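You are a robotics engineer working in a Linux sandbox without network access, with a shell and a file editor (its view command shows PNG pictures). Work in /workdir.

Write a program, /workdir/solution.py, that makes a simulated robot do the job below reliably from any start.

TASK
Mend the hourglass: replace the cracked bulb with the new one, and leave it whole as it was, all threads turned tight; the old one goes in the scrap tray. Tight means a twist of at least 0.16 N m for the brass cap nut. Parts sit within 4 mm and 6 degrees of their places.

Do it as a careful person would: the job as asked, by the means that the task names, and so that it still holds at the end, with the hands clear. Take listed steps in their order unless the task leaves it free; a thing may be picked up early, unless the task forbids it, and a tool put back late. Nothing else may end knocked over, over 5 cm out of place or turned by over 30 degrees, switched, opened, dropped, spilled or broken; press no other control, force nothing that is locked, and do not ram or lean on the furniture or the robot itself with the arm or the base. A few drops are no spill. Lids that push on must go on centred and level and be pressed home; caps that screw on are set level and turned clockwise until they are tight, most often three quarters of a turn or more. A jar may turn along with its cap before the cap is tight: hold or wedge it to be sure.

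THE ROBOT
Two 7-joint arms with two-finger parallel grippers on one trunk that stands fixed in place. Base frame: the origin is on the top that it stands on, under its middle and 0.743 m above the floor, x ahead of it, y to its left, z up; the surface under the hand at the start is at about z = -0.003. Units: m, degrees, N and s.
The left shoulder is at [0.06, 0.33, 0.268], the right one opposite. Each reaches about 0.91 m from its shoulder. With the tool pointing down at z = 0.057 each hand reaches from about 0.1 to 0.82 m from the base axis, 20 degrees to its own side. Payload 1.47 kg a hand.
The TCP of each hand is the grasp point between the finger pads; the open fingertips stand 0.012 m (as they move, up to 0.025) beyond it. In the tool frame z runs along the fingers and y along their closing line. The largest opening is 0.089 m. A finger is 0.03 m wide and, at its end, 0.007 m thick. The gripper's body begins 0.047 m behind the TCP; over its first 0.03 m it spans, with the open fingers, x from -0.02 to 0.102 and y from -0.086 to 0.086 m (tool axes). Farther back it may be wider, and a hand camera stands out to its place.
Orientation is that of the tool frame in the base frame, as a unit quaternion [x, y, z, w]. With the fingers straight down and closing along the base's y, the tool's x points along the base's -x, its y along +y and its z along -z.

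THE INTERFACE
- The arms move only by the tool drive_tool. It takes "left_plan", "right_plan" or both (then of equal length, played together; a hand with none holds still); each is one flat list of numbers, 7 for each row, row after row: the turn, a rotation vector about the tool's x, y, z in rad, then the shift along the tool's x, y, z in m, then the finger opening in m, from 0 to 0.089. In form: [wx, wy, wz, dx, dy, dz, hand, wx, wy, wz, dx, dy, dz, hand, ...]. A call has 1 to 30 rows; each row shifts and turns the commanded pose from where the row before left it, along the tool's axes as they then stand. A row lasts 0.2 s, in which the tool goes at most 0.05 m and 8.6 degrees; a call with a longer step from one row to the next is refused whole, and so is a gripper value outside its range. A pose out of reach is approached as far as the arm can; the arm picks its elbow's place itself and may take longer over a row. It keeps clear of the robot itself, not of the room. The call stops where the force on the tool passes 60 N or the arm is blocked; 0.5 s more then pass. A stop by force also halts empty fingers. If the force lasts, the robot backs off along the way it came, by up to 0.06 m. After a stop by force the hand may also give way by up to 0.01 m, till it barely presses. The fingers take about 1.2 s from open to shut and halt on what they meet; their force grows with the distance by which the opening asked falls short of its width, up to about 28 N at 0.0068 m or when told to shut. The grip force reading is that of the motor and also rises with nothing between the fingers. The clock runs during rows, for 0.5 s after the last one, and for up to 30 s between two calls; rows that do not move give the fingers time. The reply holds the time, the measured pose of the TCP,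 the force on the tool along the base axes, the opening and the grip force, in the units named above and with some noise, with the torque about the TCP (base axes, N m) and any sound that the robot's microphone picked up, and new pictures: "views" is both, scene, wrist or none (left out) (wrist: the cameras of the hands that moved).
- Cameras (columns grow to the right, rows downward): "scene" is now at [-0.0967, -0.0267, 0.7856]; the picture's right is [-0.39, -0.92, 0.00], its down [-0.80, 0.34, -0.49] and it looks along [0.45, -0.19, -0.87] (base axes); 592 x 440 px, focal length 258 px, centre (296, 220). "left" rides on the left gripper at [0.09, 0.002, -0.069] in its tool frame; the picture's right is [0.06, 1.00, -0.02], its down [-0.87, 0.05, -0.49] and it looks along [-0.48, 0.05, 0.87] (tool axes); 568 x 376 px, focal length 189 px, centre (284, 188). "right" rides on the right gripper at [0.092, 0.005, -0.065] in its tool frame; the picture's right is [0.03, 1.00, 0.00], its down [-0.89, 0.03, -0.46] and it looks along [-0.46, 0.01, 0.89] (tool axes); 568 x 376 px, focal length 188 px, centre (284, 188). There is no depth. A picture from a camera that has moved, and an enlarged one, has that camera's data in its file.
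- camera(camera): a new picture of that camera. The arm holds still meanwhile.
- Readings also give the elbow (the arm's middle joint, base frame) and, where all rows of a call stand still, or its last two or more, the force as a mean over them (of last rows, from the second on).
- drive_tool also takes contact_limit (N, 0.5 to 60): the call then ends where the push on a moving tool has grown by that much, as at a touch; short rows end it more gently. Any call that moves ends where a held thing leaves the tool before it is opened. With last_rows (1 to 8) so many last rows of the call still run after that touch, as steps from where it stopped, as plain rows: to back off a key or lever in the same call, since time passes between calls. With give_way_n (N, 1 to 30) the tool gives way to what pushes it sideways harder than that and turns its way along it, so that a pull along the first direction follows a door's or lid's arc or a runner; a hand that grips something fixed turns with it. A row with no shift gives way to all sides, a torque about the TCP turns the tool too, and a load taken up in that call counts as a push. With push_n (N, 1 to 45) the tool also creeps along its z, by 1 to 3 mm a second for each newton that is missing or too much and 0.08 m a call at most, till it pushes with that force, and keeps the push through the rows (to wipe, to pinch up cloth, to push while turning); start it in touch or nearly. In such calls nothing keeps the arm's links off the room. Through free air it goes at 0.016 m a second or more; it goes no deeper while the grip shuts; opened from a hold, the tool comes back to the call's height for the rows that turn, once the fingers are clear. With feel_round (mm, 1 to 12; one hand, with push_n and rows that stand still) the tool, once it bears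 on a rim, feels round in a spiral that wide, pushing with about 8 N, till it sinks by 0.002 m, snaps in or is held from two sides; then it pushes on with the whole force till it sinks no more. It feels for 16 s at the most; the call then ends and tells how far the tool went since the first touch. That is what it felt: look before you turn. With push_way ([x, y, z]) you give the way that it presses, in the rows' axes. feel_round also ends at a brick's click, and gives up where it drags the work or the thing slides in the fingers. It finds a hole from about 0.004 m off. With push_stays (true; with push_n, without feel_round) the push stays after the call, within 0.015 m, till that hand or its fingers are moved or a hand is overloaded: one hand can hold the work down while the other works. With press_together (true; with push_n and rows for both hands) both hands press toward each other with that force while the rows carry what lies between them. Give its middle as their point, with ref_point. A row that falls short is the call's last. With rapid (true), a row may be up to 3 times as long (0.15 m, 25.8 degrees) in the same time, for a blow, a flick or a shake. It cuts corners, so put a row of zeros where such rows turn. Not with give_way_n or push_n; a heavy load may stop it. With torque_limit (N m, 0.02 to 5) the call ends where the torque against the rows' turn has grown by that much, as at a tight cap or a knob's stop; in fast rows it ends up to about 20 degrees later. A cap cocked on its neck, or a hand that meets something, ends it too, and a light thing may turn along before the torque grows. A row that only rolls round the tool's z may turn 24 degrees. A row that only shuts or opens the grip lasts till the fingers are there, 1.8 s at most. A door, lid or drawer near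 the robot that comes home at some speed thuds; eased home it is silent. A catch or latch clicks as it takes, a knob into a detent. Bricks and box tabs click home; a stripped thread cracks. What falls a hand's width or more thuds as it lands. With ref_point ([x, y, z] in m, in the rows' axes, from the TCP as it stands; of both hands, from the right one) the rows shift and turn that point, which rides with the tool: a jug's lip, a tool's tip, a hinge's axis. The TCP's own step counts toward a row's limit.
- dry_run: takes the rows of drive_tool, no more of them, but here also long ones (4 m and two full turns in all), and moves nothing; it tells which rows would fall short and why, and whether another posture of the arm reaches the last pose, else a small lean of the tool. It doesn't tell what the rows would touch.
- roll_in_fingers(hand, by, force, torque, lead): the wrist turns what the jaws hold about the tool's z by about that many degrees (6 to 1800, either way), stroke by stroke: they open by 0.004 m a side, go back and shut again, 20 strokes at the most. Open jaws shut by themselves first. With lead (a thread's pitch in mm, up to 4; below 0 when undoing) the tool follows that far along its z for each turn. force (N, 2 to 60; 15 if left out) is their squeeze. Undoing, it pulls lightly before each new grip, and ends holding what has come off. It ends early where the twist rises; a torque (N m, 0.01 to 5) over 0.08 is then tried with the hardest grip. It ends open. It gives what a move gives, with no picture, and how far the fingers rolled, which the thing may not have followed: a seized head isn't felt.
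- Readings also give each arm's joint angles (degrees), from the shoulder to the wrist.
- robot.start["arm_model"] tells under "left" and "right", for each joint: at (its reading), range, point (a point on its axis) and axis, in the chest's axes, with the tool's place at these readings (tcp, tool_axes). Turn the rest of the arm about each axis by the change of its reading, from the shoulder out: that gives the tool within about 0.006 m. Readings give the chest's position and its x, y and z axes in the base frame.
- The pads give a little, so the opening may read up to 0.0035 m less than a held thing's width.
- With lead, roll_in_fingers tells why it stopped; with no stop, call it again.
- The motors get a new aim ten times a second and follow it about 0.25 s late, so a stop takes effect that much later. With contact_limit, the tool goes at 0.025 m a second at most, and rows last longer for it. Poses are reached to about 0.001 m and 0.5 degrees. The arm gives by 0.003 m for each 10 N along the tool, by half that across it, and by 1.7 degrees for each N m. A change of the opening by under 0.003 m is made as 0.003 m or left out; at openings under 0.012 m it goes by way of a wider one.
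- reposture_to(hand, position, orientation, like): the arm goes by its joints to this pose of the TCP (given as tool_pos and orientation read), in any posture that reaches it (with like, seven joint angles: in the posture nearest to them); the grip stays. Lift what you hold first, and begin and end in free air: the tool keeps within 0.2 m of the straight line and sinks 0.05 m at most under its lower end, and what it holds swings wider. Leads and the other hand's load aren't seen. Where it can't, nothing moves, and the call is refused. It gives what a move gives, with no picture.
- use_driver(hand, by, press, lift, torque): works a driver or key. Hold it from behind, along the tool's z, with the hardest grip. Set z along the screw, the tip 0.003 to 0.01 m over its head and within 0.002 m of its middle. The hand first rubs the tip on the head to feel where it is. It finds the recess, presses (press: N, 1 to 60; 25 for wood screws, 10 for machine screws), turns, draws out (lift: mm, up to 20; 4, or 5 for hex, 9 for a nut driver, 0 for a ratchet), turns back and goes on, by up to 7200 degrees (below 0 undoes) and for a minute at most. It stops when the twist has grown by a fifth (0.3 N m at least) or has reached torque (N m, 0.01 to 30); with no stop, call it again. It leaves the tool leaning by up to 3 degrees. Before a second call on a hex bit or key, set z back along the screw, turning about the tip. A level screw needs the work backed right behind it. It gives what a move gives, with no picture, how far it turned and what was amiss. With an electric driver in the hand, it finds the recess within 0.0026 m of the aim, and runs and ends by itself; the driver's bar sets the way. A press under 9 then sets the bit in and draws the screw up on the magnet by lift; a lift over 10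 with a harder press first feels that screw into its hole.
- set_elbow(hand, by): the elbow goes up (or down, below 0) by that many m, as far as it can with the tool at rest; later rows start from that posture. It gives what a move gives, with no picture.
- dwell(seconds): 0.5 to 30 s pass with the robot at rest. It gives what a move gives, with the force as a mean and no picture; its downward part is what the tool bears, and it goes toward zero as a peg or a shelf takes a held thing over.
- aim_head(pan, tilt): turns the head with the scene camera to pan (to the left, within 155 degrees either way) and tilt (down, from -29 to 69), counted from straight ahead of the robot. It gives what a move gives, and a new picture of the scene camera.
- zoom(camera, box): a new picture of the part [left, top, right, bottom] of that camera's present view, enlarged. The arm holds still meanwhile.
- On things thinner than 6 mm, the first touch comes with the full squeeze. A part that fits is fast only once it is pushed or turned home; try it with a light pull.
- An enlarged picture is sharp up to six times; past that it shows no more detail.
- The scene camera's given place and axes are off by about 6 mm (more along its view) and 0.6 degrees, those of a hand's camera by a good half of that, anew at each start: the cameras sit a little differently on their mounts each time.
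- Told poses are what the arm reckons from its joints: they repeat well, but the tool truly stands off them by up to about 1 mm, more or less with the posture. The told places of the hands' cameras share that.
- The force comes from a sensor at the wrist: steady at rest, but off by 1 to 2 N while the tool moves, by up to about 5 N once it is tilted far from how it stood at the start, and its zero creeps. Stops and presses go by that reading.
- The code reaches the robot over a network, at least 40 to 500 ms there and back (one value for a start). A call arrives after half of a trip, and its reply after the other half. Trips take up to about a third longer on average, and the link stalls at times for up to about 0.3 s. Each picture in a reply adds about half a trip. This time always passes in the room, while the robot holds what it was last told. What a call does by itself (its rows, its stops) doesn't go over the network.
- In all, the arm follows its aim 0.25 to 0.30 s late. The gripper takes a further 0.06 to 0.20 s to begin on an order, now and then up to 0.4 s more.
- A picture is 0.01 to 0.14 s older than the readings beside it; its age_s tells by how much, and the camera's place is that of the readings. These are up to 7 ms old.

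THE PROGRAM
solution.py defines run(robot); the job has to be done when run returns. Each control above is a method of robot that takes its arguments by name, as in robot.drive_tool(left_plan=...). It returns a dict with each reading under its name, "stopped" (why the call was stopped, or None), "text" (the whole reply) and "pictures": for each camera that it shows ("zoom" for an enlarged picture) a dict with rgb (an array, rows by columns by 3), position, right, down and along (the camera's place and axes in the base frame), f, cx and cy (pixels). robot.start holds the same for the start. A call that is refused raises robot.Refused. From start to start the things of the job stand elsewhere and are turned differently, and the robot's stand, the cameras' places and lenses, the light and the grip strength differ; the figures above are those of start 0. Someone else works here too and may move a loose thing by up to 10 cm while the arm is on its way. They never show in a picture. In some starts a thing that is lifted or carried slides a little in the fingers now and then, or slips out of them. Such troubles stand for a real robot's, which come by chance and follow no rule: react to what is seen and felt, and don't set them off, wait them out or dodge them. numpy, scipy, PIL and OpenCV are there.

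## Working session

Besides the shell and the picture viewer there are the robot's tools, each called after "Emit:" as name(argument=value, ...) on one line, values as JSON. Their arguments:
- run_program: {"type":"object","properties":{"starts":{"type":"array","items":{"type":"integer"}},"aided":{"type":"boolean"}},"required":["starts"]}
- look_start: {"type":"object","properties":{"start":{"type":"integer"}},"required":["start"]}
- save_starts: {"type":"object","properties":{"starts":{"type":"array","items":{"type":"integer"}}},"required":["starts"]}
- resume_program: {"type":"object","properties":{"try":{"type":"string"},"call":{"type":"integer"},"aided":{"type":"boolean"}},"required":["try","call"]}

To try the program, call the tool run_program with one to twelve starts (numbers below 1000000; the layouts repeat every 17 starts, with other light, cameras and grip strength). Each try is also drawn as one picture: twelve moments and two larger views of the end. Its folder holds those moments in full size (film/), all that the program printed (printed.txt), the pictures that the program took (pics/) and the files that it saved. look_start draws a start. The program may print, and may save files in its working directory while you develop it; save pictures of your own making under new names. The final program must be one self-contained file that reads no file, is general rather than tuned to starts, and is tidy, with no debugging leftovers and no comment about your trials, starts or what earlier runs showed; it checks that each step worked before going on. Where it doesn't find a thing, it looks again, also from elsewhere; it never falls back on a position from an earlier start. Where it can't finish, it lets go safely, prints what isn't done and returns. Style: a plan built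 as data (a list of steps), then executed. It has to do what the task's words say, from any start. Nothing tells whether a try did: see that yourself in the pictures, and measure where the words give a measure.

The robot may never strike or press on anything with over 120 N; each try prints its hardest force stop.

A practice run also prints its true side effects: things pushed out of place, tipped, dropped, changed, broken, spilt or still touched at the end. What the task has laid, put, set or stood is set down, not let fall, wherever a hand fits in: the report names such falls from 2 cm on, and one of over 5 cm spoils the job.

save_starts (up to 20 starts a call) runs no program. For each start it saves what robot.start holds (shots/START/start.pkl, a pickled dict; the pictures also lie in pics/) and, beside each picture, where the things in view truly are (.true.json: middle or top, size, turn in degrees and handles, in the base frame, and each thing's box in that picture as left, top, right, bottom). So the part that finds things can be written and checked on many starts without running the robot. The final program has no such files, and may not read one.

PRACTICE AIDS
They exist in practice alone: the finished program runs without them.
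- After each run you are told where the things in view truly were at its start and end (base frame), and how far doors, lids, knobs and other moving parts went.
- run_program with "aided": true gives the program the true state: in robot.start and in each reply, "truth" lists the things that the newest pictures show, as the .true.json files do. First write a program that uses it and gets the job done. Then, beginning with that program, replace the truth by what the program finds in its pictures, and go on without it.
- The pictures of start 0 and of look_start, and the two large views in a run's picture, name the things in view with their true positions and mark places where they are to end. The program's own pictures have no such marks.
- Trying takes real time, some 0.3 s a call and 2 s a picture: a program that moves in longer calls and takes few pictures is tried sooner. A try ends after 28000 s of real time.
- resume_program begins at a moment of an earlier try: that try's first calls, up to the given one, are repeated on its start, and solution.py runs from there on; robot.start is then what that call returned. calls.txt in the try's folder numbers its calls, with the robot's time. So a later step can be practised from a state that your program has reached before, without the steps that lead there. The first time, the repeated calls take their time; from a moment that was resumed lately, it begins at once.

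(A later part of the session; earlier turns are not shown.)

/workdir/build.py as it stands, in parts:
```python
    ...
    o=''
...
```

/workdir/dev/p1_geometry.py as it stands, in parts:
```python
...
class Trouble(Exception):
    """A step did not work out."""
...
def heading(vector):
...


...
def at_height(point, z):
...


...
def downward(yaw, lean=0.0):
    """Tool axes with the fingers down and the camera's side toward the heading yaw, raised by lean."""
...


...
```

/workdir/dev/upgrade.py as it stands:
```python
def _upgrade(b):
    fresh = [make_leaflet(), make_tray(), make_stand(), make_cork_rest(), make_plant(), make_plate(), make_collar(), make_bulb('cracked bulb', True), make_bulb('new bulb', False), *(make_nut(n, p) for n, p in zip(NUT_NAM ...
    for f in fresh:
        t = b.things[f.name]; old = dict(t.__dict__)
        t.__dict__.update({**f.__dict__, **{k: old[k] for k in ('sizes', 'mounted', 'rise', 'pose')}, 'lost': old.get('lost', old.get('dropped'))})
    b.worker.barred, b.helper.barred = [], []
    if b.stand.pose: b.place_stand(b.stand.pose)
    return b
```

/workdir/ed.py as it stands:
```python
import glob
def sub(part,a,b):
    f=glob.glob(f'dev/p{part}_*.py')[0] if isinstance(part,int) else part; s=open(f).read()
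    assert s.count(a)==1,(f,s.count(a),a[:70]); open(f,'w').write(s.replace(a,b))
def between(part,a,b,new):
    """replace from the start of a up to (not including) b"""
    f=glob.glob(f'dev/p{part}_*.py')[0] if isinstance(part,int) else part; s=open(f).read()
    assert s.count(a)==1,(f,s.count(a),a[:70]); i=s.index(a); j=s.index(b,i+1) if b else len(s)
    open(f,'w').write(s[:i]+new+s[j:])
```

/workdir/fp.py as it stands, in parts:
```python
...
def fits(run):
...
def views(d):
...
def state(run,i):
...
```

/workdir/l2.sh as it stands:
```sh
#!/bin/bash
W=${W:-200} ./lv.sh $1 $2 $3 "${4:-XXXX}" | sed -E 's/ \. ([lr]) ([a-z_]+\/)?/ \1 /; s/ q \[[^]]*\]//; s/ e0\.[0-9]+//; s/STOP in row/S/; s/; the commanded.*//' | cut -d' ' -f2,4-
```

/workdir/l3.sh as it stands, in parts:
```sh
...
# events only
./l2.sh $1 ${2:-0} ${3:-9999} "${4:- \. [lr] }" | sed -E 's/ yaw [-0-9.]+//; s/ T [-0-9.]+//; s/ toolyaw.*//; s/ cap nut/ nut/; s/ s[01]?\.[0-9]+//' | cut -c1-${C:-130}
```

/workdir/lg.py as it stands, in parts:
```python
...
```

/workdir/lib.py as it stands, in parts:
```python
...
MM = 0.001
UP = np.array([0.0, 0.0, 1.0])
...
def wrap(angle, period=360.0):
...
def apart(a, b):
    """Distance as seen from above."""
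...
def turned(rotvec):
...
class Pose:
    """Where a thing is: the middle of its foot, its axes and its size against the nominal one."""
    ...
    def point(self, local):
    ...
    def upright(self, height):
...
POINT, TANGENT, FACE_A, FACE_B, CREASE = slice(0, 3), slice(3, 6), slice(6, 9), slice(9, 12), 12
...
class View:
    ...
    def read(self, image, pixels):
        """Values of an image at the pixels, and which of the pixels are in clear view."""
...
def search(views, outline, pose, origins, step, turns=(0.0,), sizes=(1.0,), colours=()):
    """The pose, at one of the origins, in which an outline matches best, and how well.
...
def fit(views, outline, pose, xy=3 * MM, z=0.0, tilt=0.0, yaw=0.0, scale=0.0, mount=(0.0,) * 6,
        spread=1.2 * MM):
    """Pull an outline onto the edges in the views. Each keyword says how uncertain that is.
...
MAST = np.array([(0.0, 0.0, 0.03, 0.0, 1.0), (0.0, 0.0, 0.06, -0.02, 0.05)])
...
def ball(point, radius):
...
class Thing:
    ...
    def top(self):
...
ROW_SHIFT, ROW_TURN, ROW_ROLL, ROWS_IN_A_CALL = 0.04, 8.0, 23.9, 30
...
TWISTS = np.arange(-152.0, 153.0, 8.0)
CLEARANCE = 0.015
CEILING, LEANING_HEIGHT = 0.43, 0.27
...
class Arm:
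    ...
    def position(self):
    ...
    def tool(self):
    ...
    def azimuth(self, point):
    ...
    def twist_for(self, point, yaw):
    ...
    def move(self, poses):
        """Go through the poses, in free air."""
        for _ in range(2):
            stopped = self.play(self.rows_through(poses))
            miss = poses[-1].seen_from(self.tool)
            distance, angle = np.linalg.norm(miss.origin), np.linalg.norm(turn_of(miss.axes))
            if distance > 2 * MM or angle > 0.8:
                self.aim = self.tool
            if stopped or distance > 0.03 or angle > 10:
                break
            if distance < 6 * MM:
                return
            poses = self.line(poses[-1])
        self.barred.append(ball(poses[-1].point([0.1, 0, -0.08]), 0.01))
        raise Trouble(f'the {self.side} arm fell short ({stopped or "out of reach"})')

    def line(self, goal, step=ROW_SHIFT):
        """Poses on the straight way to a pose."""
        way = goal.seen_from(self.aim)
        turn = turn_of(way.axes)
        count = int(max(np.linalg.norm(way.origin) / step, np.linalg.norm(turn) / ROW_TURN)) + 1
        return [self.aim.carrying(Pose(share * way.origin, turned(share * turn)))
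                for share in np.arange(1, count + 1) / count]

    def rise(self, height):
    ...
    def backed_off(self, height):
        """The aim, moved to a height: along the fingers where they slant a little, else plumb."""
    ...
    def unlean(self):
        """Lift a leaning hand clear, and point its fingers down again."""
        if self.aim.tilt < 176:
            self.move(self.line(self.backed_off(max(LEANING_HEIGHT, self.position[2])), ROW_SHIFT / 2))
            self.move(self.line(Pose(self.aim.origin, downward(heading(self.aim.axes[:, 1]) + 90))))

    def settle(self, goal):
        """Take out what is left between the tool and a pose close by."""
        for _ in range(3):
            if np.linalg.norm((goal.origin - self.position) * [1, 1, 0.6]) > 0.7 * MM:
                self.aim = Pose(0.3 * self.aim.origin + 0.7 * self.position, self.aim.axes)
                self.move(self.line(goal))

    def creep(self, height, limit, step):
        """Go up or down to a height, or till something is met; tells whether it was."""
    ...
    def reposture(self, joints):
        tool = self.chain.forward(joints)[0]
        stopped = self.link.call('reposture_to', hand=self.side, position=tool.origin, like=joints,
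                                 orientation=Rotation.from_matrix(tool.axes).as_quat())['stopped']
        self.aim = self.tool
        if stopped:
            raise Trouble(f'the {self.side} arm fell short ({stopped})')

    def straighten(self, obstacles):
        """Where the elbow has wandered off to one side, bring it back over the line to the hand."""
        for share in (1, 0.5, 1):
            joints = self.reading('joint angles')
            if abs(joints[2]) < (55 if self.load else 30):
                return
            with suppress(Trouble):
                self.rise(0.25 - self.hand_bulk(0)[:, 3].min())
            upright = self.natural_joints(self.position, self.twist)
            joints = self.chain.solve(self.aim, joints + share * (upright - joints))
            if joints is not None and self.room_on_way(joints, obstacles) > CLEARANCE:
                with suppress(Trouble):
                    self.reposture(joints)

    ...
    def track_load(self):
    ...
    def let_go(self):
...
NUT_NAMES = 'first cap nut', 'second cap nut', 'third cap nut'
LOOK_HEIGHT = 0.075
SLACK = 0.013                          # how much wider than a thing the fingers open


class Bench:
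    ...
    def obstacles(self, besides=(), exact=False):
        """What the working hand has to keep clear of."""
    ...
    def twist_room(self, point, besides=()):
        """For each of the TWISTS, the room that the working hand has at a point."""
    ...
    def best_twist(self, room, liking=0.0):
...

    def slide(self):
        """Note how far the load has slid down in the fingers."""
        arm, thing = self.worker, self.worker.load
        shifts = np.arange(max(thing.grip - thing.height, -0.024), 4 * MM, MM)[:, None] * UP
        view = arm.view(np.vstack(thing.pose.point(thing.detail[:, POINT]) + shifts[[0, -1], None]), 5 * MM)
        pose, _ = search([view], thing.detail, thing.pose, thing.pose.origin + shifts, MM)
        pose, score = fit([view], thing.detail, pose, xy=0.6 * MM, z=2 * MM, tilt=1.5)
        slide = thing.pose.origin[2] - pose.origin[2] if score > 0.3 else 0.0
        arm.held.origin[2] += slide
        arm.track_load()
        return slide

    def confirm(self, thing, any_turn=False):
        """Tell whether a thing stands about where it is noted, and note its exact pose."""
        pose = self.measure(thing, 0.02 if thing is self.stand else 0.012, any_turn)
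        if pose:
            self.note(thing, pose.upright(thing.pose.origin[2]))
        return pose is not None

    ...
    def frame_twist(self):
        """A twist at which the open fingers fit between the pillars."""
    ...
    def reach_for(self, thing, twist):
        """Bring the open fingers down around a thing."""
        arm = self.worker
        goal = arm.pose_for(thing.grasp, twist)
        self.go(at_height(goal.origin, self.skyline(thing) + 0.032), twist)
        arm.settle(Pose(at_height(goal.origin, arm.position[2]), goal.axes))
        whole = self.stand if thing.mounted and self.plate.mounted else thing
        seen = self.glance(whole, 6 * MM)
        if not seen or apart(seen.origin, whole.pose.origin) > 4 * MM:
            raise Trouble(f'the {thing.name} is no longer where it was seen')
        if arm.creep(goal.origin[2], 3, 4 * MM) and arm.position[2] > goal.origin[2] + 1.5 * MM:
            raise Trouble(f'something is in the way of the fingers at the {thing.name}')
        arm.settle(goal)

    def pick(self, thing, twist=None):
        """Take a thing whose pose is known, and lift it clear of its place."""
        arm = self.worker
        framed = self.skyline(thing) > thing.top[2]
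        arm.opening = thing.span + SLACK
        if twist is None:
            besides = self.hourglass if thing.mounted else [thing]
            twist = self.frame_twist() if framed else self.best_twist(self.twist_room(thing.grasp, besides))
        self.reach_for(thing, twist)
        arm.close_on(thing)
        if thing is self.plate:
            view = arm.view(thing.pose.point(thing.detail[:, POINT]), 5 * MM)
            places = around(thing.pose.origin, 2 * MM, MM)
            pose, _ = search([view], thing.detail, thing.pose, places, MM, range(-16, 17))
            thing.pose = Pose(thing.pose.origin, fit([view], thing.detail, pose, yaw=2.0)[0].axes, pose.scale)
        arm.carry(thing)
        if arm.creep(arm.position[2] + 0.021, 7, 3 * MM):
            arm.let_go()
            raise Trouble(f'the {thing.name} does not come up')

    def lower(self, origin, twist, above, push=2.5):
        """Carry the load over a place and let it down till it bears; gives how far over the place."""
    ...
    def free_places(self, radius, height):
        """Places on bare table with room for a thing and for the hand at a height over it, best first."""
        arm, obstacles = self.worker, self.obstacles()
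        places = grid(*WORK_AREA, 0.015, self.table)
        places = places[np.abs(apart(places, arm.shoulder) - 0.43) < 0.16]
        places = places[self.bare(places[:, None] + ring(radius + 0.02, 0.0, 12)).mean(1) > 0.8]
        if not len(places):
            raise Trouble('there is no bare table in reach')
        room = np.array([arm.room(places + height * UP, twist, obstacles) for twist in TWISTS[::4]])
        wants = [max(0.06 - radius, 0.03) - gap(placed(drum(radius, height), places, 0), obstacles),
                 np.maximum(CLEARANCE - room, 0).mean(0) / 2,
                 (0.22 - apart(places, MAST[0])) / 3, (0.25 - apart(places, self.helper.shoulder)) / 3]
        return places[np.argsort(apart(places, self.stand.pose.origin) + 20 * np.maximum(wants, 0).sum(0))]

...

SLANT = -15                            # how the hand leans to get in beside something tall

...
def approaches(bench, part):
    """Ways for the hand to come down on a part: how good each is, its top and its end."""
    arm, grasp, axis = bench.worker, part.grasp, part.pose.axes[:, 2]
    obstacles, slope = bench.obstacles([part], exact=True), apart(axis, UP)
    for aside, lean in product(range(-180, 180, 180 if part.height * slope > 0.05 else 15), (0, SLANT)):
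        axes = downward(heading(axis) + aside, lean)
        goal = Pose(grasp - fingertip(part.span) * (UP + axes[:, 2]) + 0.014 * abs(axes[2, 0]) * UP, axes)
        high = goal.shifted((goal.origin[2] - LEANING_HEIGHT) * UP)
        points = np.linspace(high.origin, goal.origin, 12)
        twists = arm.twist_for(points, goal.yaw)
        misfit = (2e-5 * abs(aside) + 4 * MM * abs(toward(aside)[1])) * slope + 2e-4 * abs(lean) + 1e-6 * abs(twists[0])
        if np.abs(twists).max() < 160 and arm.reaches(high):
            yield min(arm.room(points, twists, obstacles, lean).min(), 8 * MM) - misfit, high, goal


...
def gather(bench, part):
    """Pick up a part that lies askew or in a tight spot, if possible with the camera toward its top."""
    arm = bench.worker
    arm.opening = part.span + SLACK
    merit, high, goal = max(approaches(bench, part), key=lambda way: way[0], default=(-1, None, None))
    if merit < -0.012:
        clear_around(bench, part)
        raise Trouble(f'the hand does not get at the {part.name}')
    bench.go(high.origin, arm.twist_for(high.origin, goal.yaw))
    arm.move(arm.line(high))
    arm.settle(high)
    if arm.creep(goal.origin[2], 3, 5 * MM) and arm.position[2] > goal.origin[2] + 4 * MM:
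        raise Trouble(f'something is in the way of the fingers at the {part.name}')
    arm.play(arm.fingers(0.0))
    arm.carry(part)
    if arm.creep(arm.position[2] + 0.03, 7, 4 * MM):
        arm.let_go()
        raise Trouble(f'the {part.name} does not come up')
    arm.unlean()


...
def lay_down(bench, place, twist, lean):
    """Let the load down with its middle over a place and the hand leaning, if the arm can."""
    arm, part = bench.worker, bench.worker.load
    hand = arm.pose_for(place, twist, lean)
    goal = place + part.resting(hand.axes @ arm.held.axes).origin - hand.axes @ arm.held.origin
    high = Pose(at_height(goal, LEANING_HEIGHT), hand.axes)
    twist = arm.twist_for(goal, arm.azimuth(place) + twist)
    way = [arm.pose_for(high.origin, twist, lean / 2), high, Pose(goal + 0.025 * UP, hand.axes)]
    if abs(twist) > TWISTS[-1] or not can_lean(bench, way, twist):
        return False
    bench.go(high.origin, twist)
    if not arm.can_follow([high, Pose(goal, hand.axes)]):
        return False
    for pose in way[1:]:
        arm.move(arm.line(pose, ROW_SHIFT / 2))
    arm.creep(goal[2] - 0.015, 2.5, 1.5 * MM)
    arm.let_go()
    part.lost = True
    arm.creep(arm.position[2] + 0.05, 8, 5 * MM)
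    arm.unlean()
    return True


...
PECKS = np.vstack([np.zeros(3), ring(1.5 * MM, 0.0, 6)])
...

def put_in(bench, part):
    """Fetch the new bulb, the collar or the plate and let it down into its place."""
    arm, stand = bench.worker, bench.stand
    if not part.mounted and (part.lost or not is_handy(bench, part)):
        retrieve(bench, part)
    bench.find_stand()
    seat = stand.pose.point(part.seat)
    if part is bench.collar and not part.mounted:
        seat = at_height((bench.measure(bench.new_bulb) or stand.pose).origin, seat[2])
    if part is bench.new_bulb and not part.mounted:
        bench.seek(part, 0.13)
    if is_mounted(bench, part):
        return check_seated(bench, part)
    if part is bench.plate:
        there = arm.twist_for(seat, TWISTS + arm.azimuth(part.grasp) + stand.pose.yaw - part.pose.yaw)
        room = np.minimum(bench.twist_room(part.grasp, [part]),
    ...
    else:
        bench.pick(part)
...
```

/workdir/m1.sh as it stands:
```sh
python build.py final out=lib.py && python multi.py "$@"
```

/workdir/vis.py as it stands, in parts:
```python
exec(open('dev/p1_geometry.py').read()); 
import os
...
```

View /workdir/v/f.png

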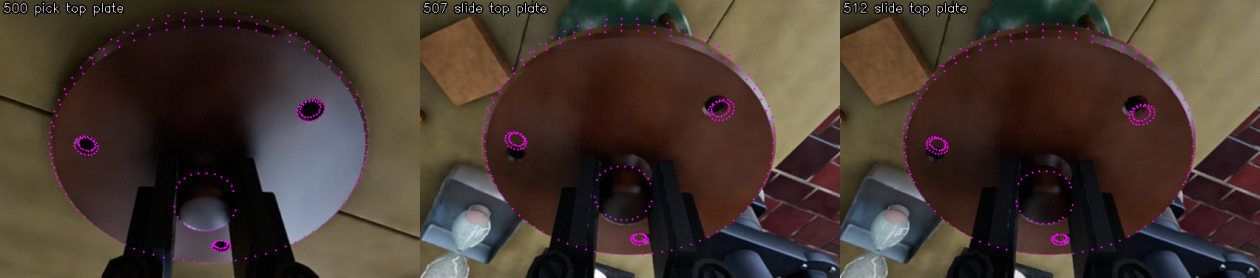

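```bash
cd /workdir && python - <<'E'
from ed import *
between(6, "    def slide(self):", "    def confirm(", '''    def slide(self):
        """Note how the load has slid down and turned in the fingers; gives how far down."""
        arm, thing = self.worker, self.worker.load
        shifts = np.arange(max(thing.grip - thing.height, -0.024), 4 * MM, MM)[:, None] * UP
        noted, keyed = thing.pose, thing is self.plate
        view = arm.view(np.vstack(noted.point(thing.detail[:, POINT]) + shifts[[0, -1], None]), 5 * MM)
        pose, _ = search([view], thing.detail, noted, noted.origin + shifts, MM, range(-16, 17) if keyed else (0,))
        pose, score = fit([view], thing.detail, pose, xy=0.6 * MM, z=2 * MM, tilt=1.5, yaw=2.0 * keyed)
        if score < 0.3:
            return 0.0
        slide = noted.origin[2] - pose.origin[2]
        arm.held = Pose(arm.held.origin + slide * UP, turned(wrap(noted.yaw - pose.yaw) * UP) @ arm.held.axes)
        arm.track_load()
        return slide

''')
between(8, "    if part is bench.plate:\n        there", "            arm.let_go()\n            part.mounted = True", '''    keyed = part is bench.plate
    bench.pick(part, plate_twist(bench) if keyed else None)
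    for peck in PECKS:
        twist = arm.twist_for(seat, arm.tool.yaw + stand.pose.yaw - part.pose.yaw) if keyed else bench.frame_twist()
        if -6 * MM < bench.lower(seat + peck, twist, stand.top[2] + 0.013 - seat[2], 7 if keyed else 4) < 3 * MM:
''')
sub(8, '''def put_in(bench, part):''', '''def plate_twist(bench):
    """A twist for picking up the plate that leaves the hand room to turn its holes onto the studs."""
    arm, stand, plate = bench.worker, bench.stand, bench.plate
    over = stand.pose.point(plate.seat) + 0.04 * UP
    there = arm.twist_for(over, TWISTS + arm.azimuth(plate.grasp) + stand.pose.yaw - plate.pose.yaw)
    room = np.minimum(bench.twist_room(plate.grasp, [plate]),
                      arm.room(over, there, bench.obstacles([plate, *bench.hourglass])))
    return bench.best_twist(room - (np.abs(there) > 136))


def put_in(bench, part):''')
sub(6, '''                 np.maximum(CLEARANCE - room, 0).mean(0) / 2,
''', '''                 np.maximum(CLEARANCE - room, 0).mean(0) / 2, 0.025 - room.max(0),
                 STAND_ROOM - apart(places, self.stand.pose.origin),
''')
sub(6, '''LOOK_HEIGHT = 0.075
''', '''LOOK_HEIGHT = 0.075
STAND_ROOM = 0.175                     # kept free around the stand, which creeps while its nuts are turned
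''')
sub(5, '''        self.barred.append(ball(poses[-1].point([0.1, 0, -0.08]), 0.01))
''', '''        self.bar(poses[-1])
''')
sub(5, '''    def line(self, goal, step=ROW_SHIFT):''', '''    def bar(self, pose):
        """Note a pose that did not work out, so that the next try has the camera on another side."""
        self.barred.append(ball(pose.point([0.1, 0, -0.08]), 0.01))

    def line(self, goal, step=ROW_SHIFT):''')
sub(7, '''goal.origin[2] + 4 * MM:
        raise''', '''goal.origin[2] + 4 * MM:
        arm.bar(goal)
        raise''')
sub(6, '''goal.origin[2] + 1.5 * MM:
            raise''', '''goal.origin[2] + 1.5 * MM:
            if not thing.mounted:
                arm.bar(goal)
            raise''')
sub(7, "SLANT = -15                            # how the hand leans", "SLANTS = 0, -15, -25                   # how the hand may lean")
sub(7, "(0, SLANT)", "SLANTS")
E
grep -n "SLANT" dev/p*.py; python build.py final out=lib.py && awk 'length>120' lib.py; sed -n '/^def put_in/,/^# ---/p' lib.py; cat mock.py | head -70
```

```text
dev/p7_fallen.py:3:SLANTS = 0, -15, -25                   # how the hand may lean to get in beside something tall
dev/p7_fallen.py:98:    for aside, lean in product(range(-180, 180, 180 if part.height * slope > 0.05 else 15), SLANTS):
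1999 lines
def put_in(bench, part):
    """Fetch the new bulb, the collar or the plate and let it down into its place."""
    arm, stand = bench.worker, bench.stand
    if not part.mounted and (part.lost or not is_handy(bench, part)):
        retrieve(bench, part)
    bench.find_stand()
    seat = stand.pose.point(part.seat)
    if part is bench.collar and not part.mounted:
        seat = at_height((bench.measure(bench.new_bulb) or stand.pose).origin, seat[2])
    if part is bench.new_bulb and not part.mounted:
        bench.seek(part, 0.13)
    if is_mounted(bench, part):
        return check_seated(bench, part)
    keyed = part is bench.plate
    bench.pick(part, plate_twist(bench) if keyed else None)
    for peck in PECKS:
        twist = arm.twist_for(seat, arm.tool.yaw + stand.pose.yaw - part.pose.yaw) if keyed else bench.frame_twist()
        if -6 * MM < bench.lower(seat + peck, twist, stand.top[2] + 0.013 - seat[2], 7 if keyed else 4) < 3 * MM:
            arm.let_go()
            part.mounted = True
            bench.leave(part)
            return check_seated(bench, part)
    raise Trouble(f'the {part.name} does not go into its place')


# ---------------------------------------------------------------- the plan
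import sys,pickle,time,numpy as np,lib
from lib import *
from lg import load
import glob,json
RUNS={int(r.split('start')[1]):r[5:] for r in sorted(glob.glob('runs/01[01]_start*'))}
class Robot:
    class Refused(Exception): pass
    def __init__(s,n):
        s.start=pickle.load(open(f'shots/{n}/start.pkl','rb')); s.r=dict(s.start); s.L=load(RUNS[n]); s.t=0; s.calls=0; s.pics=0
        s.ch={k:Chain(s.r['arm_model'][k],s.r['chest position']) for k in('left','right')}
    def rep(s,**k): s.calls+=1; return {**s.r,'stopped':None,'text':'',**k}
    def pic(s,side):
        tag='s0scene' if side=='scene' else 's1' if s.r[side+'_joint angles'][0]>10 else 's0'; s.pics+=1
        c=[c for c in s.L if c['tag']==tag and (side=='scene' or c['side']==side)][0]
        return c
    def camera(s,camera): return s.rep(pictures={camera:s.pic(camera) if s.calls>1 else s.start['pictures'][camera]})
    def aim_head(s,**k): return s.rep(pictures={'scene':s.pic('scene')})
    def zoom(s,camera,box):
        assert 0<=box[0]<box[2]<=568 and 0<=box[1]<box[3]<=376,box
        return s.rep(pictures={'zoom':s.pic(camera)})
    def dry_run(s,**k): return s.rep()
    def put(s,side,p,q):
        s.r[side+'_tool_pos']=p.origin; s.r[side+'_orientation']=Rotation.from_matrix(p.axes).as_quat(); s.r[side+'_joint angles']=q
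    def reposture_to(s,hand,position,like,orientation):
        s.put(hand,s.ch[hand].forward(np.array(like))[0],like); s.t+=3.5; return s.rep()
    def drive_tool(s,**k):
        side='left' if 'left_plan' in k else 'right'; rows=np.reshape(k[side+'_plan'],(-1,7)); assert 0<len(rows)<=30
        p=Pose(np.array(s.r[side+'_tool_pos']),Rotation.from_quat(s.r[side+'_orientation']).as_matrix()); q=np.array(s.r[side+'_joint angles'])
        for r in rows:
            w=np.degrees(r[:3]); assert np.linalg.norm(r[3:6])<=.05 and 0<=r[6]<=.089,r
            assert np.linalg.norm(w)<8.6 or (abs(w[2])<24 and np.abs(w[:2]).max()<1e-3 and np.abs(r[3:5]).max()<1e-5),(w,r)
            p=p.carrying(Pose(r[3:6],turned(w)))
        if p.tilt>179:
            a=B.worker if B.worker.side==side else B.helper; sg=s.ch[side].spindles[0,2]; q=np.array([sg*a.azimuth(p.origin),0,0,120,0,60,-sg*a.twist_for(p.origin,p.yaw)])
        q2=s.ch[side].solve(p,q)
        if q2 is None: print('   no IK',p.origin.round(3)); q2=q
        s.put(side,p,q2); s.t+=.8+.2*len(rows)
        if rows[-1,6]>0: s.r[side+'_width']=s.o=rows[-1,6]
        else: s.r[side+'_width']=s.o-.014
        s.r[side+'_force']=[0,0,k.get('push_n',0)]
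        if 'torque_limit' in k and CUR[0].rise<=0: return s.rep(stopped='torque')
        return s.rep()
creep0=Arm.creep
def creep(self,h,limit,step):
    f=sys._getframe(1).f_code.co_name; g=sys._getframe(2).f_code.co_name
    if f=='touch': creep0(self,h+.0186,limit,step); return True
    if f=='lower' and limit!=3: creep0(self,h+.012,limit,step); return True
    if f=='is_threaded' and (g=='start_nut' or CUR[0].rise<THREAD): return True
    return creep0(self,h,limit,step)
Arm.creep=creep; search0,fit0=lib.search,lib.fit
for n in map(int,sys.argv[1:]):
    R=Robot(n); B=Bench(R); lib.search,lib.fit=search0,fit0; out=[]
    for i,st in enumerate(PLAN):
        CUR=[B.things[st.thing]] if st.thing else []; t0=time.time()
        try: st.action(B,*CUR)
        except Trouble as e: print('   TROUBLE',st,e); break
        if i==0:
            import sv; T=sv.layout(n); h=T['hourglass stand']; out.append('views %d walls %s'%(len(B.overview),(B.fixtures[2:,1]+[5,-5]).round(2))+' err '+str([int(1e3*apart(B.things[k].pose.origin,sv.cen(T[m]))) if m in T and B.things[k].pose else None for k,m in (('stand','hourglass stand'),('new bulb','new bulb'),('scrap tray','scrap'),('cork rest','cork rest'))])+' %.0fs'%(time.time()-t0))
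            B.place_stand(Pose(np.array([*h['centre'][:2],-.003]),turned((h['yaw']+90)*UP),h['size'][0]/.136))
            lib.search=lambda v,o,p,*a,**k:(p,.9); lib.fit=lambda v,o,p,**k:(p,.9)
        if i==1: out.append('%s %s'%(B.worker.side,B.helper.rest[[0,2]]))
        if i==3: out.append('shift %s'%(B.stand.pose.origin-B.home.origin)[:2].round(2))
        if 4<=i<=8: out.append(str(CUR[0].pose.origin[:2].round(2)))
        if st.action is hold_stand: out.append('hold %d %s %.0fs'%(0,B.helper.reading('joint angles').round(),time.time()-t0))
        if i==3 or st.action is hold_stand: B.worker.opening=.033; out.append(str([int(np.ptp(stroke_range(B,k))) for k in B.nuts]))
    print(n%17,*out,'t%.0f calls %d pics %d'%(R.t,R.calls,R.pics))
```

```bash
cd /workdir && sed -i 's/if 4<=i<=8: out.append(str(CUR\[0\].pose.origin\[:2\].round(2)))/if 4<=i<=8: B.worker.opening=CUR[0].span+SLACK; out.append("%d,%d:d%d,r%d"%(*(CUR[0].pose.origin[:2]*100),100*apart(CUR[0].pose.origin,B.stand.pose.origin),1000*B.twist_room(CUR[0].grasp,CUR).max()))/' mock.py && nproc && (for g in "17 18 19 20 21" "22 23 24 25" "26 27 28 29" "30 31 32 33"; do OMP_NUM_THREADS=1 python mock.py $g 2>&1 & done; wait) | sed -E 's/views.*s (left|right)/\1/; s/ hold.*//' | sort -n | cut -c1-170; python - <<'E'
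import fp
from lib import *
b=fp.state('026_start111',13)
for d in fp.fits('026_start111'):
    if d['tag'].startswith('slide') and d['n']<520:
        v=fp.views(d); noted=Pose(*d['pose']); noted=noted.upright(noted.origin[2]+.004); thing=b.plate
        shifts = np.arange(max(thing.grip - thing.height, -0.024), 4 * MM, MM)[:, None] * UP
        pose,_=search(v,thing.detail,noted,noted.origin+shifts,MM,range(-16,17))
        pose,s=fit(v,thing.detail,pose,xy=.6*MM,z=2*MM,tilt=1.5,yaw=2.0)
        print(d['n'],round(s,2),noted.yaw,pose.yaw,(noted.origin-pose.origin)*1000)
E
```

```text
2
   no IK [ 0.431 -0.282  0.43 ]
   no IK [0.098 0.126 0.113]
   no IK [0.098 0.126 0.113]
   no IK [0.098 0.126 0.134]
   no IK [0.437 0.293 0.43 ]
0 right [  0. -50.] shift [0. 0.] [304, 304, 304] 45,-50:d17,r58 40,-56:d18,r48 48,-39:d17,r56 44,-28:d17,r44 33,-60:d19,r56
1 left [ 60. -85.] shift [0.03 0.01] [304, 304, 304] 19,2:d22,r26 39,9:d30,r31 42,17:d40,r27 48,27:d50,r55 16,-4:d17,r40
2 left [ 60. -85.] shift [0. 0.] [304, 304, 304] 42,16:d29,r26 43,23:d37,r25 43,31:d44,r21 50,40:d54,r70 13,-8:d18,r51
3 left [ 60. -60.] shift [0. 0.] [304, 304, 304] 36,7:d20,r53 34,15:d27,r49 36,22:d35,r29 15,-10:d17,r58 37,30:d42,r25
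4 left [0. 0.] shift [0. 0.] [304, 304, 304] 30,-17:d17,r65 37,-14:d18,r51 43,-10:d19,r41 17,-14:d17,r54 34,15:d17,r46
5 left [ 60. -85.] shift [0.04 0.01] [304, 304, 304] 38,-3:d19,r38 19,9:d28,r48 42,3:d27,r27 49,36:d59,r66 42,13:d36,r33
6 left [0. 0.] shift [ 0.03 -0.02] [304, 304, 304] 25,-7:d17,r61 33,-4:d19,r53 19,-12:d20,r48 31,-16:d28,r70 42,-7:d28,r41
7 left [0. 0.] shift [0. 0.] [304, 304, 304] 38,-10:d17,r59 30,-13:d17,r47 22,-13:d18,r47 48,-7:d23,r54 29,-20:d25,r45
8 left [0. 0.] shift [ 0.04 -0.01] [304, 304, 304] 28,-20:d18,r71 27,12:d18,r59 37,-8:d18,r67 36,3:d18,r57 35,-16:d18,r45
9 left [ 60. -85.] shift [-0.01  0.13] [304, 304, 304] 38,9:d28,r33 40,16:d35,r33 21,5:d17,r31 45,27:d46,r52 35,37:d51,r33
10 left [0. 0.] shift [0. 0.] [304, 304, 304] 19,0:d18,r27 15,-9:d17,r48 35,54:d67,r36 23,58:d72,r63 14,-16:d18,r30
11 left [  0. -25.] shift [0. 0.] [304, 304, 304] 21,7:d19,r47 28,-21:d17,r59 19,-11:d17,r58 36,55:d60,r61 22,-18:d18,r32
12 left [ 60. -60.] shift [0. 0.] [304, 304, 304] 29,-21:d17,r62 39,-9:d18,r74 34,-16:d17,r46 43,1:d23,r52 40,26:d37,r25
13 left [  60. -110.] shift [0. 0.] [304, 304, 304] 21,2:d18,r21 41,31:d47,r36 35,37:d52,r32 50,37:d56,r70 30,44:d59,r57
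14 left [0. 0.] shift [0. 0.] [304, 304, 304] 40,1:d17,r67 33,-1:d18,r52 22,0:d18,r57 27,-10:d27,r68 40,-5:d24,r23
15 left [ 60. -60.] shift [0. 0.] [304, 304, 304] 27,-19:d18,r61 35,-16:d19,r52 40,-6:d19,r57 30,11:d17,r42 48,-4:d27,r44
16 left [  60. -110.] shift [0.04 0.08] [304, 304, 304] 39,31:d52,r36 17,-5:d17,r39 33,36:d55,r36 42,41:d63,r65 15,4:d26,r31
271 0.68 95.99758448676086 95.8418507648529 [-0.003 -0.013  3.996]
507 0.64 6.422268600157122 12.603099129317604 [ 1.099 -0.999  3.66 ]
512 0.64 6.8288671710416455 12.96731418074775 [0.068 0.182 3.879]
518 0.61 6.428063664930626 12.786679807428635 [ 1.145 -0.982  3.742]
```

```bash
cd /workdir && python - <<'E'
from ed import *
sub(6, "STAND_ROOM = 0.175                     #", "STAND_ROOM = 0.16                      #")
sub(6, "0.025 - room.max(0)", "0.02 - room.max(0)")
sub(6, "(0.22 - apart(places, MAST[0])) / 3", "(0.22 - apart(places, MAST[0])) / 2")
E
python build.py final out=lib.py && (for g in "17 18 19 20 21 22 23 24 25" "26 27 28 29 30 31 32 33"; do OMP_NUM_THREADS=1 python mock.py $g 2>&1 & done; wait) | grep -v "no IK" | sed -E 's/views.*s (left|right)/\1/; s/ hold.*//; s/\[304, 304, 304\]//' | sort -n | cut -c1-170
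```

```text
1999 lines
0 right [  0. -50.] shift [0. 0.]  45,-50:d17,r58 46,-43:d16,r30 40,-56:d18,r48 44,-30:d16,r44 33,-60:d19,r56
1 left [ 60. -85.] shift [0.03 0.01]  21,2:d22,r21 39,9:d30,r31 42,17:d40,r27 48,27:d50,r55 18,-4:d16,r33
2 left [ 60. -85.] shift [0. 0.]  42,16:d29,r26 43,23:d37,r25 24,3:d16,r21 47,37:d50,r63 41,3:d16,r21
3 left [ 60. -60.] shift [0. 0.]  36,7:d20,r53 34,15:d27,r49 36,22:d35,r29 15,-14:d17,r57 48,-7:d16,r25
4 left [0. 0.] shift [0. 0.]  33,-16:d17,r60 26,-17:d17,r44 41,-13:d19,r53 36,11:d15,r30 47,-9:d22,r34
5 left [ 60. -85.] shift [0.04 0.01]  38,-3:d19,r38 19,9:d28,r48 40,-10:d16,r22 49,36:d59,r66 40,2:d26,r22
6 left [0. 0.] shift [ 0.03 -0.02]  24,-7:d17,r56 30,-2:d16,r33 31,-10:d23,r35 42,-7:d28,r67 24,-14:d24,r37
7 left [0. 0.] shift [0. 0.]  38,-10:d17,r59 30,-11:d16,r35 22,-13:d18,r49 48,-7:d23,r54 35,-17:d23,r34
8 left [0. 0.] shift [ 0.04 -0.01]  27,-19:d16,r50 27,12:d18,r59 37,-8:d18,r67 36,3:d18,r57 33,-15:d16,r38
9 left [ 60. -85.] shift [-0.01  0.13]  22,4:d16,r22 38,8:d28,r33 41,16:d35,r33 45,27:d46,r52 35,37:d51,r33
10 left [0. 0.] shift [0. 0.]  21,-1:d16,r27 17,-8:d15,r37 33,1:d15,r19 37,56:d71,r63 15,-16:d16,r32
11 left [  0. -25.] shift [0. 0.]  21,7:d19,r47 28,-21:d17,r59 19,-11:d17,r58 36,55:d60,r61 24,-16:d16,r28
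12 left [ 60. -60.] shift [0. 0.]  29,-21:d17,r62 39,-9:d18,r74 34,-16:d17,r46 43,1:d23,r52 21,10:d15,r38
13 left [  60. -110.] shift [0. 0.]  21,2:d18,r21 41,31:d47,r36 35,37:d52,r32 50,37:d56,r70 40,-6:d15,r20
14 left [0. 0.] shift [0. 0.]  40,2:d16,r54 35,-1:d18,r48 23,0:d18,r63 29,-10:d27,r69 42,-4:d23,r24
15 left [ 60. -60.] shift [0. 0.]  27,-19:d18,r61 33,-15:d17,r38 41,-6:d19,r58 30,12:d17,r42 40,-13:d22,r26
16 left [  60. -110.] shift [0.04 0.08]  36,-5:d16,r14 39,31:d52,r36 16,-7:d16,r33 31,40:d60,r74 45,41:d64,r43
```

```bash
cd /workdir && python - <<'E'
import fp
from lib import *
b=fp.state('026_start101',15); a=b.worker
n=b.nuts[1]; a.opening=n.span+SLACK
for k in range(4):
    W=sorted(approaches(b,n),key=lambda w:-w[0]); print([(round(float(m)*1000,1),round(float(a.twist_for(g.origin,g.yaw))),round(float(g.tilt))) for m,h,g in W[:6]]); a.bar(W[0][2])
E
sed -n '/^def downward/,/^def /p;/^def tipped/,/^def /p' lib.py; grep -n "def yaw" -A4 lib.py
```

```text
[(-0.2, 145, 180), (-6.7, -154, 155), (-8.8, 130, 180), (-14.4, -5, 180), (-14.5, 55, 180), (-14.6, -125, 180)]
[(-6.7, -154, 155), (-14.3, 130, 180), (-14.4, -5, 180), (-14.5, 55, 180), (-14.6, -125, 180), (-15.0, -154, 165)]
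[(-14.3, 130, 180), (-14.4, -5, 180), (-14.5, 55, 180), (-14.6, -125, 180), (-17.0, 25, 165), (-17.0, -154, 165)]
[(-14.4, -5, 180), (-14.5, 55, 180), (-14.6, -125, 180), (-17.0, 25, 165), (-17.0, -154, 165), (-17.3, 160, 155)]
def tipped(yaw, tilt):
    """Axes of a thing whose top has sunk by an angle toward the heading yaw."""
    return turned(yaw * UP) @ turned([0, tilt, 0])


def downward(yaw, lean=0.0):
def downward(yaw, lean=0.0):
    """Tool axes with the fingers down and the camera's side toward the heading yaw, raised by lean."""
    return tipped(yaw, -lean) @ np.diag([1.0, -1.0, -1.0])


def grid(low, high, step, z):
80:    def yaw(self):
81-        return heading(self.axes[:, 0])
82-
83-    @property
84-    def tilt(self):
```

```bash
cd /workdir && ./m1.sh 026_start101:15:15-23
```

```text
1999 lines
2148 lines
026_start101 call 486 913.7
```

Emit:
resume_program(try="026_start101", call=486, aided=true)

```text
start 101: the program ran to its end; ended at 1009 s after 62 calls; force stops 0; side effects: none; picture: runs/027_start101/film.png
truly, at the start (base frame, m): hourglass stand middle [0.235, -0.276, 0.076], turned -119.0 degrees; new bulb middle [0.41, -0.196, 0.056], turned 150.0 degrees; walnut top plate middle [0.235, -0.276, 0.158], turned -119.0 degrees; brass cap nut middle [0.279, -0.3, 0.162], turned -119.0 degrees; brass cap nut middle [0.235, -0.226, 0.162], turned -119.0 degrees; brass cap nut middle [0.193, -0.301, 0.162], turned -119.0 degrees; cracked bulb middle [0.235, -0.276, 0.075], turned -119.0 degrees; scrap top [0.293, 0.162, -0.005], turned -108.0 degrees; aloe plant middle [0.578, -0.556, 0.139], turned -96.0 degrees; cork rest middle [0.264, 0.001, -0.001], turned -107.0 degrees; leaflet middle [0.527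, 0.125, 0.118], turned -101.0 degrees
truly, at the end (base frame, m): hourglass stand middle [0.294, -0.186, 0.076], turned -135.0 degrees; new bulb middle [0.295, -0.187, 0.075], turned 78.0 degrees; walnut top plate middle [0.295, -0.187, 0.158], turned -135.0 degrees; brass cap nut middle [0.33, -0.221, 0.162], turned -109.0 degrees; brass cap nut middle [0.173, -0.049, -0.001], turned -8.0 degrees; brass cap nut middle [0.336, 0.332, -0.001], turned 150.0 degrees; cracked bulb middle [0.298, 0.171, 0.06], turned 177.0 degrees; scrap top [0.293, 0.162, -0.005], turned -108.0 degrees; cork rest middle [0.264, 0.001, -0.001], turned -107.0 degrees; scrap tray middle [0.293, 0.162, 0.008], turned -108.0 degrees; leaflet middle [0.527, 0.125, 0.118], turned -101.0 degrees
T500 something is in the way of the fingers at the second cap nut
T532 the left arm fell short (out of reach)
T533 the left arm fell short (out of reach)
T534 the left arm fell short (out of reach)
T535 the left arm fell short (out of reach)
T536 the left arm fell short (out of reach)
Could not screw on the second cap nut, because the left arm fell short (out of reach).
T537 the left arm fell short (out of reach)
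T538 the left arm fell short (out of reach)
T539 the left arm fell short (out of reach)
T540 the left arm fell short (out of reach)
T541 the left arm fell short (out of reach)
T542 the left arm fell short (out of reach)
T543 the robot refused drive_tool (row 1 steps farther than a row can; nothing moved)
T544 the left arm fell short (out of reach)
T545 the left arm fell short (out of reach)
T546 the left arm fell short (out of reach)
T547 the left arm fell short (out of reach)
T548 the left arm fell short (out of reach)
Not done: screw on the second cap nut; screw on the third cap nut; hold the stand; tighten the first cap nut; tighten the second cap nut; tighten the third cap nut; let go of the stand; put the hourglass back in its place; take the hands away.
```

```bash
cd /workdir && awk '$1>=509 && $1<=548' runs/027_start101/log.txt | sed -E 's/ F \[[^]]*\]//; s/ T [-0-9.]+//; s/; the commanded.*//' | cut -c1-200
```

```text
 510  952.2   . l travel/follow/move 10 [ 0.3498 -0.091   0.2204] tw72 w 0.0499 e0.55 q [61, 8, -6, 108, 1, 64, 71]
 511  952.2 fit match second cap nut 0.47 [ 0.3495 -0.0911 -0.0074] y67.2 t0.0 s0.955 moved [ 0.2 -0.4  2. ] err [ 0.5 -0.1  1.6] yaw -32.8 tilt 0
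 512  955.7   . l travel/follow/move 13 [ 0.2504 -0.0332  0.2458] tw-148 w 0.032 e0.56 q [91, -14, -26, 127, -6, 65, -143]
 513  957.1   . l retrieve/gather/move 4 [ 0.2502 -0.0331  0.246 ] tw-148 w 0.032 e0.55 q [84, -26, -14, 145, -32, 45, -120]
 514  957.9   . l gather/settle/move 1 [ 0.2492 -0.0329  0.2459] tw-148 w 0.032 e0.55 q [84, -26, -14, 145, -32, 45, -120]
 515  964.5   . l retrieve/gather/creep 30 [ 0.3046 -0.0656  0.1113] tw-152 w 0.032 e0.56 q [77, 1, -19, 144, -42, 16, -113]
 516  969.6   . l retrieve/gather/creep 20 [ 0.341  -0.0866  0.0197] tw-154 w 0.032 e0.52 q [79, 24, -26, 135, -50, 0, -103] STOP in row 20 (left hand): the force on the tool changed by as much as was
 517  970.5   . l retrieve/gather/creep 1 [ 0.3407 -0.0865  0.0207] tw-154 w 0.032 e0.52 q [79, 24, -26, 135, -50, 0, -103]
 518  972.0   . l is_mounted/retrieve/gather 2 [ 0.3407 -0.0865  0.0206] tw-154 w 0.0189 e0.52 q [79, 24, -26, 135, -50, 0, -103]
 519  972.0 inhand grip second cap nut err [ 0.3  0.4 -0.4] yaw -33.8 tilt 0 toolyaw 150
 520  974.5   . l retrieve/gather/creep 9 [ 0.3281 -0.0794  0.0513] tw-153 w 0.0189 e0.54 q [78, 16, -24, 139, -49, 6, -106]
 521  977.7   . l gather/unlean/move 13 [ 0.2395 -0.0275  0.2703] tw-147 w 0.0189 e0.55 q [85, -30, -13, 143, -30, 50, -121]
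 522  979.1   . l gather/unlean/move 4 [ 0.2393 -0.028   0.27  ] tw-147 w 0.0189 e0.56 q [90, -16, -24, 125, -7, 70, -141]
 523  982.0   . l travel/follow/move 10 [ 0.1664 -0.0694  0.2697] tw-34 w 0.0189 e0.56 q [84, -12, -8, 123, -2, 69, -33]
 524  982.0   dry every row is in reach
 525  983.5   . l stand_up/lay_down/move 4 [ 0.1656 -0.0699  0.2698] tw-34 w 0.0189 e0.55 q [86, 6, -4, 102, -11, 95, -26]
 526  986.5   . l stand_up/lay_down/move 12 [ 0.1667 -0.0689  0.0453] tw-34 w 0.0189 e0.52 q [86, 22, -5, 119, -12, 61, -21]
 527  991.1   . l stand_up/lay_down/creep 30 [ 0.1703 -0.0577  0.0207] tw-35 w 0.0189 e0.51 q [85, 24, -5, 122, -12, 57, -21] STOP in row 20 (left hand): the force on the tool changed by as much as wa
 528  992.2   . l stand_up/lay_down/creep 12 [ 0.1702 -0.0578  0.0207] tw-35 w 0.0189 e0.51 q [85, 24, -5, 122, -12, 57, -21] STOP in row 3 (left hand): the force on the tool changed by as much as was
 529  992.2 inhand laid second cap nut err [ 0.6  0.7 -0.2] yaw -34.1 tilt 0 toolyaw -109
 530  993.7   . l lay_down/_lg/let_go 2 [ 0.1702 -0.0577  0.0206] tw-35 w 0.0315 e0.51 q [85, 24, -5, 122, -12, 57, -21]
 531  996.6   . l stand_up/lay_down/creep 12 [ 0.1628 -0.0806  0.0705] tw-33 w 0.0315 e0.52 q [85, 21, -4, 116, -11, 66, -21]
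 532  997.4   . l lay_down/unlean/move 12 [ 0.1613 -0.0828  0.078 ] tw-33 w 0.0315 e0.52 q [85, 21, -4, 115, -11, 67, -21]
 532  997.4 TEXT ['left hand out of reach, approached as far as the arm can: row 1 (row 1: the arm would meet the other arm; short by 0.01 m and 0.0 degrees)']
 532  997.4 TROUBLE the left arm fell short (out of reach)
 533  998.2   . l free_hand/unlean/move 11 [ 0.1614 -0.083   0.0781] tw-33 w 0.0315 e0.52 q [85, 21, -4, 115, -11, 67, -21]
 533  998.2 TEXT ['left hand out of reach, approached as far as the arm can: row 1 (row 1: the arm would meet the other arm; short by 0.019 m and 0.0 degrees)']
 533  998.2 TROUBLE the left arm fell short (out of reach)
 534  999.0   . l free_hand/unlean/move 11 [ 0.1614 -0.0829  0.0781] tw-33 w 0.0315 e0.52 q [85, 21, -4, 115, -11, 67, -21]
 534  999.0 TEXT ['left hand out of reach, approached as far as the arm can: row 1 (row 1: the arm would meet the other arm; short by 0.019 m and 0.0 degrees)']
 534  999.0 TROUBLE the left arm fell short (out of reach)
 535  999.8   . l free_hand/unlean/move 11 [ 0.1614 -0.0829  0.0781] tw-33 w 0.0315 e0.52 q [85, 21, -4, 115, -11, 67, -21]
 535  999.8 TEXT ['left hand out of reach, approached as far as the arm can: row 1 (row 1: the arm would meet the other arm; short by 0.019 m and 0.0 degrees)']
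 535  999.8 TROUBLE the left arm fell short (out of reach)
 536 1000.5   . l free_hand/unlean/move 11 [ 0.1614 -0.0829  0.0781] tw-33 w 0.0315 e0.52 q [85, 21, -4, 115, -11, 67, -21]
 536 1000.5 TEXT ['left hand out of reach, approached as far as the arm can: row 1 (row 1: the arm would meet the other arm; short by 0.019 m and 0.0 degrees)']
 536 1000.5 TROUBLE the left arm fell short (out of reach)
 537 1001.3   . l free_hand/unlean/move 11 [ 0.1614 -0.0829  0.0781] tw-33 w 0.0315 e0.52 q [85, 21, -4, 115, -11, 67, -21]
 537 1001.3 TEXT ['left hand out of reach, approached as far as the arm can: row 1 (row 1: the arm would meet the other arm; short by 0.019 m and 0.0 degrees)']
 537 1001.3 TROUBLE the left arm fell short (out of reach)
 538 1002.1   . l free_hand/unlean/move 11 [ 0.1614 -0.0829  0.0781] tw-33 w 0.0315 e0.52 q [85, 21, -4, 115, -11, 67, -21]
 538 1002.1 TEXT ['left hand out of reach, approached as far as the arm can: row 1 (row 1: the arm would meet the other arm; short by 0.019 m and 0.0 degrees)']
 538 1002.1 TROUBLE the left arm fell short (out of reach)
 539 1002.9   . l free_hand/unlean/move 11 [ 0.1614 -0.0829  0.0781] tw-33 w 0.0315 e0.52 q [85, 21, -4, 115, -11, 67, -21]
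 539 1002.9 TEXT ['left hand out of reach, approached as far as the arm can: row 1 (row 1: the arm would meet the other arm; short by 0.019 m and 0.0 degrees)']
 539 1002.9 TROUBLE the left arm fell short (out of reach)
 540 1003.8   . l free_hand/unlean/move 11 [ 0.1614 -0.0829  0.0781] tw-33 w 0.0315 e0.52 q [85, 21, -4, 115, -11, 67, -21]
 540 1003.8 TEXT ['left hand out of reach, approached as far as the arm can: row 1 (row 1: the arm would meet the other arm; short by 0.019 m and 0.0 degrees)']
 540 1003.8 TROUBLE the left arm fell short (out of reach)
 541 1004.5   . l free_hand/unlean/move 11 [ 0.1614 -0.0829  0.0781] tw-33 w 0.0315 e0.52 q [85, 21, -4, 115, -11, 67, -21]
 541 1004.5 TEXT ['left hand out of reach, approached as far as the arm can: row 1 (row 1: the arm would meet the other arm; short by 0.019 m and 0.0 degrees)']
 541 1004.5 TROUBLE the left arm fell short (out of reach)
 542 1005.3   . l free_hand/unlean/move 11 [ 0.1614 -0.0829  0.0781] tw-33 w 0.0315 e0.52 q [85, 21, -4, 115, -11, 67, -21]
 542 1005.3 TEXT ['left hand out of reach, approached as far as the arm can: row 1 (row 1: the arm would meet the other arm; short by 0.019 m and 0.0 degrees)']
 542 1005.3 TROUBLE the left arm fell short (out of reach)
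 542 1005.3 STEP 21 let go of the stand real 1117
 542 1005.3 STEP 23 take the hands away real 1117
 543 1005.3 REFUSED drive_tool ['travel', 'follow', 'move'] row 1 steps farther than a row can; nothing moved
 543 1005.3 TROUBLE the robot refused drive_tool (row 1 steps farther than a row can; nothing moved)
 544 1006.3   . l free_hand/unlean/move 11 [ 0.1614 -0.0829  0.0781] tw-33 w 0.0315 e0.52 q [85, 21, -4, 115, -11, 67, -21]
 544 1006.3 TEXT ['left hand out of reach, approached as far as the arm can: row 1 (row 1: the arm would meet the other arm; short by 0.019 m and 0.0 degrees)']
 544 1006.3 TROUBLE the left arm fell short (out of reach)
 545 1007.1   . l free_hand/unlean/move 11 [ 0.1614 -0.0829  0.0781] tw-33 w 0.0315 e0.52 q [85, 21, -4, 115, -11, 67, -21]
 545 1007.1 TEXT ['left hand out of reach, approached as far as the arm can: row 1 (row 1: the arm would meet the other arm; short by 0.019 m and 0.0 degrees)']
 545 1007.1 TROUBLE the left arm fell short (out of reach)
 546 1007.9   . l free_hand/unlean/move 11 [ 0.1614 -0.0829  0.0781] tw-33 w 0.0315 e0.52 q [85, 21, -4, 115, -11, 67, -21]
 546 1007.9 TEXT ['left hand out of reach, approached as far as the arm can: row 1 (row 1: the arm would meet the other arm; short by 0.019 m and 0.0 degrees)']
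 546 1007.9 TROUBLE the left arm fell short (out of reach)
 547 1008.7   . l free_hand/unlean/move 11 [ 0.1614 -0.0829  0.0781] tw-33 w 0.0315 e0.52 q [85, 21, -4, 115, -11, 67, -21]
 547 1008.7 TEXT ['left hand out of reach, approached as far as the arm can: row 1 (row 1: the arm would meet the other arm; short by 0.019 m and 0.0 degrees)']
 547 1008.7 TROUBLE the left arm fell short (out of reach)
 548 1009.5   . l free_hand/unlean/move 11 [ 0.1614 -0.0829  0.0781] tw-33 w 0.0315 e0.52 q [85, 21, -4, 115, -11, 67, -21]
 548 1009.5 TEXT ['left hand out of reach, approached as far as the arm can: row 1 (row 1: the arm would meet the other arm; short by 0.019 m and 0.0 degrees)']
 548 1009.5 TROUBLE the left arm fell short (out of reach)
 548 1009.5 END real 1120
```

```bash
cd /workdir && grep -n "class Trouble" -A4 dev/p1_geometry.py && python - <<'E'
from ed import *
import re
s=open('dev/p1_geometry.py').read()
m=re.search(r'class Trouble\(Exception\):\n    """.*"""\n',s)
s=s.replace(m.group(0),m.group(0)+'\n\nclass FellShort(Trouble):\n    """An arm did not get where it was sent."""\n'); open('dev/p1_geometry.py','w').write(s)
sub(5,'''raise Trouble(f'the {self.side} arm fell short ({stopped or''','''raise FellShort(f'the {self.side} arm fell short ({stopped or''')
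sub(5,'''raise Trouble(f'the {self.side} arm fell short ({stopped})''','''raise FellShort(f'the {self.side} arm fell short ({stopped})''')
between(5,'''            self.move(self.line(self.backed_off(max(LEANING''','''    def settle''','''            height, axes = max(LEANING_HEIGHT, self.position[2]), downward(heading(self.aim.axes[:, 1]) + 90)
            with suppress(FellShort):
                self.move(self.line(self.backed_off(height), ROW_SHIFT / 2))
            self.move(self.line(Pose(at_height(self.aim.origin, height), axes), ROW_SHIFT / 2))

''')
sub(7,'''    arm.creep(arm.position[2] + 0.05, 8, 5 * MM)
    arm.unlean()
''','''    arm.creep(arm.position[2] + 0.05, 8, 5 * MM)
    arm.move(arm.line(high, ROW_SHIFT / 2))
    arm.unlean()
''')
sub(5,'''            with suppress(Trouble):
                self.rise(0.25''','''            with suppress(FellShort):
                self.rise(0.25''')
E
./m1.sh 026_start101:15:15-23
```

```text
20:class Trouble(Exception):
21-    """A step did not work out."""
22-
23-
24-# ---------------------------------------------------------------- geometry
2006 lines
2155 lines
026_start101 call 486 913.7
```

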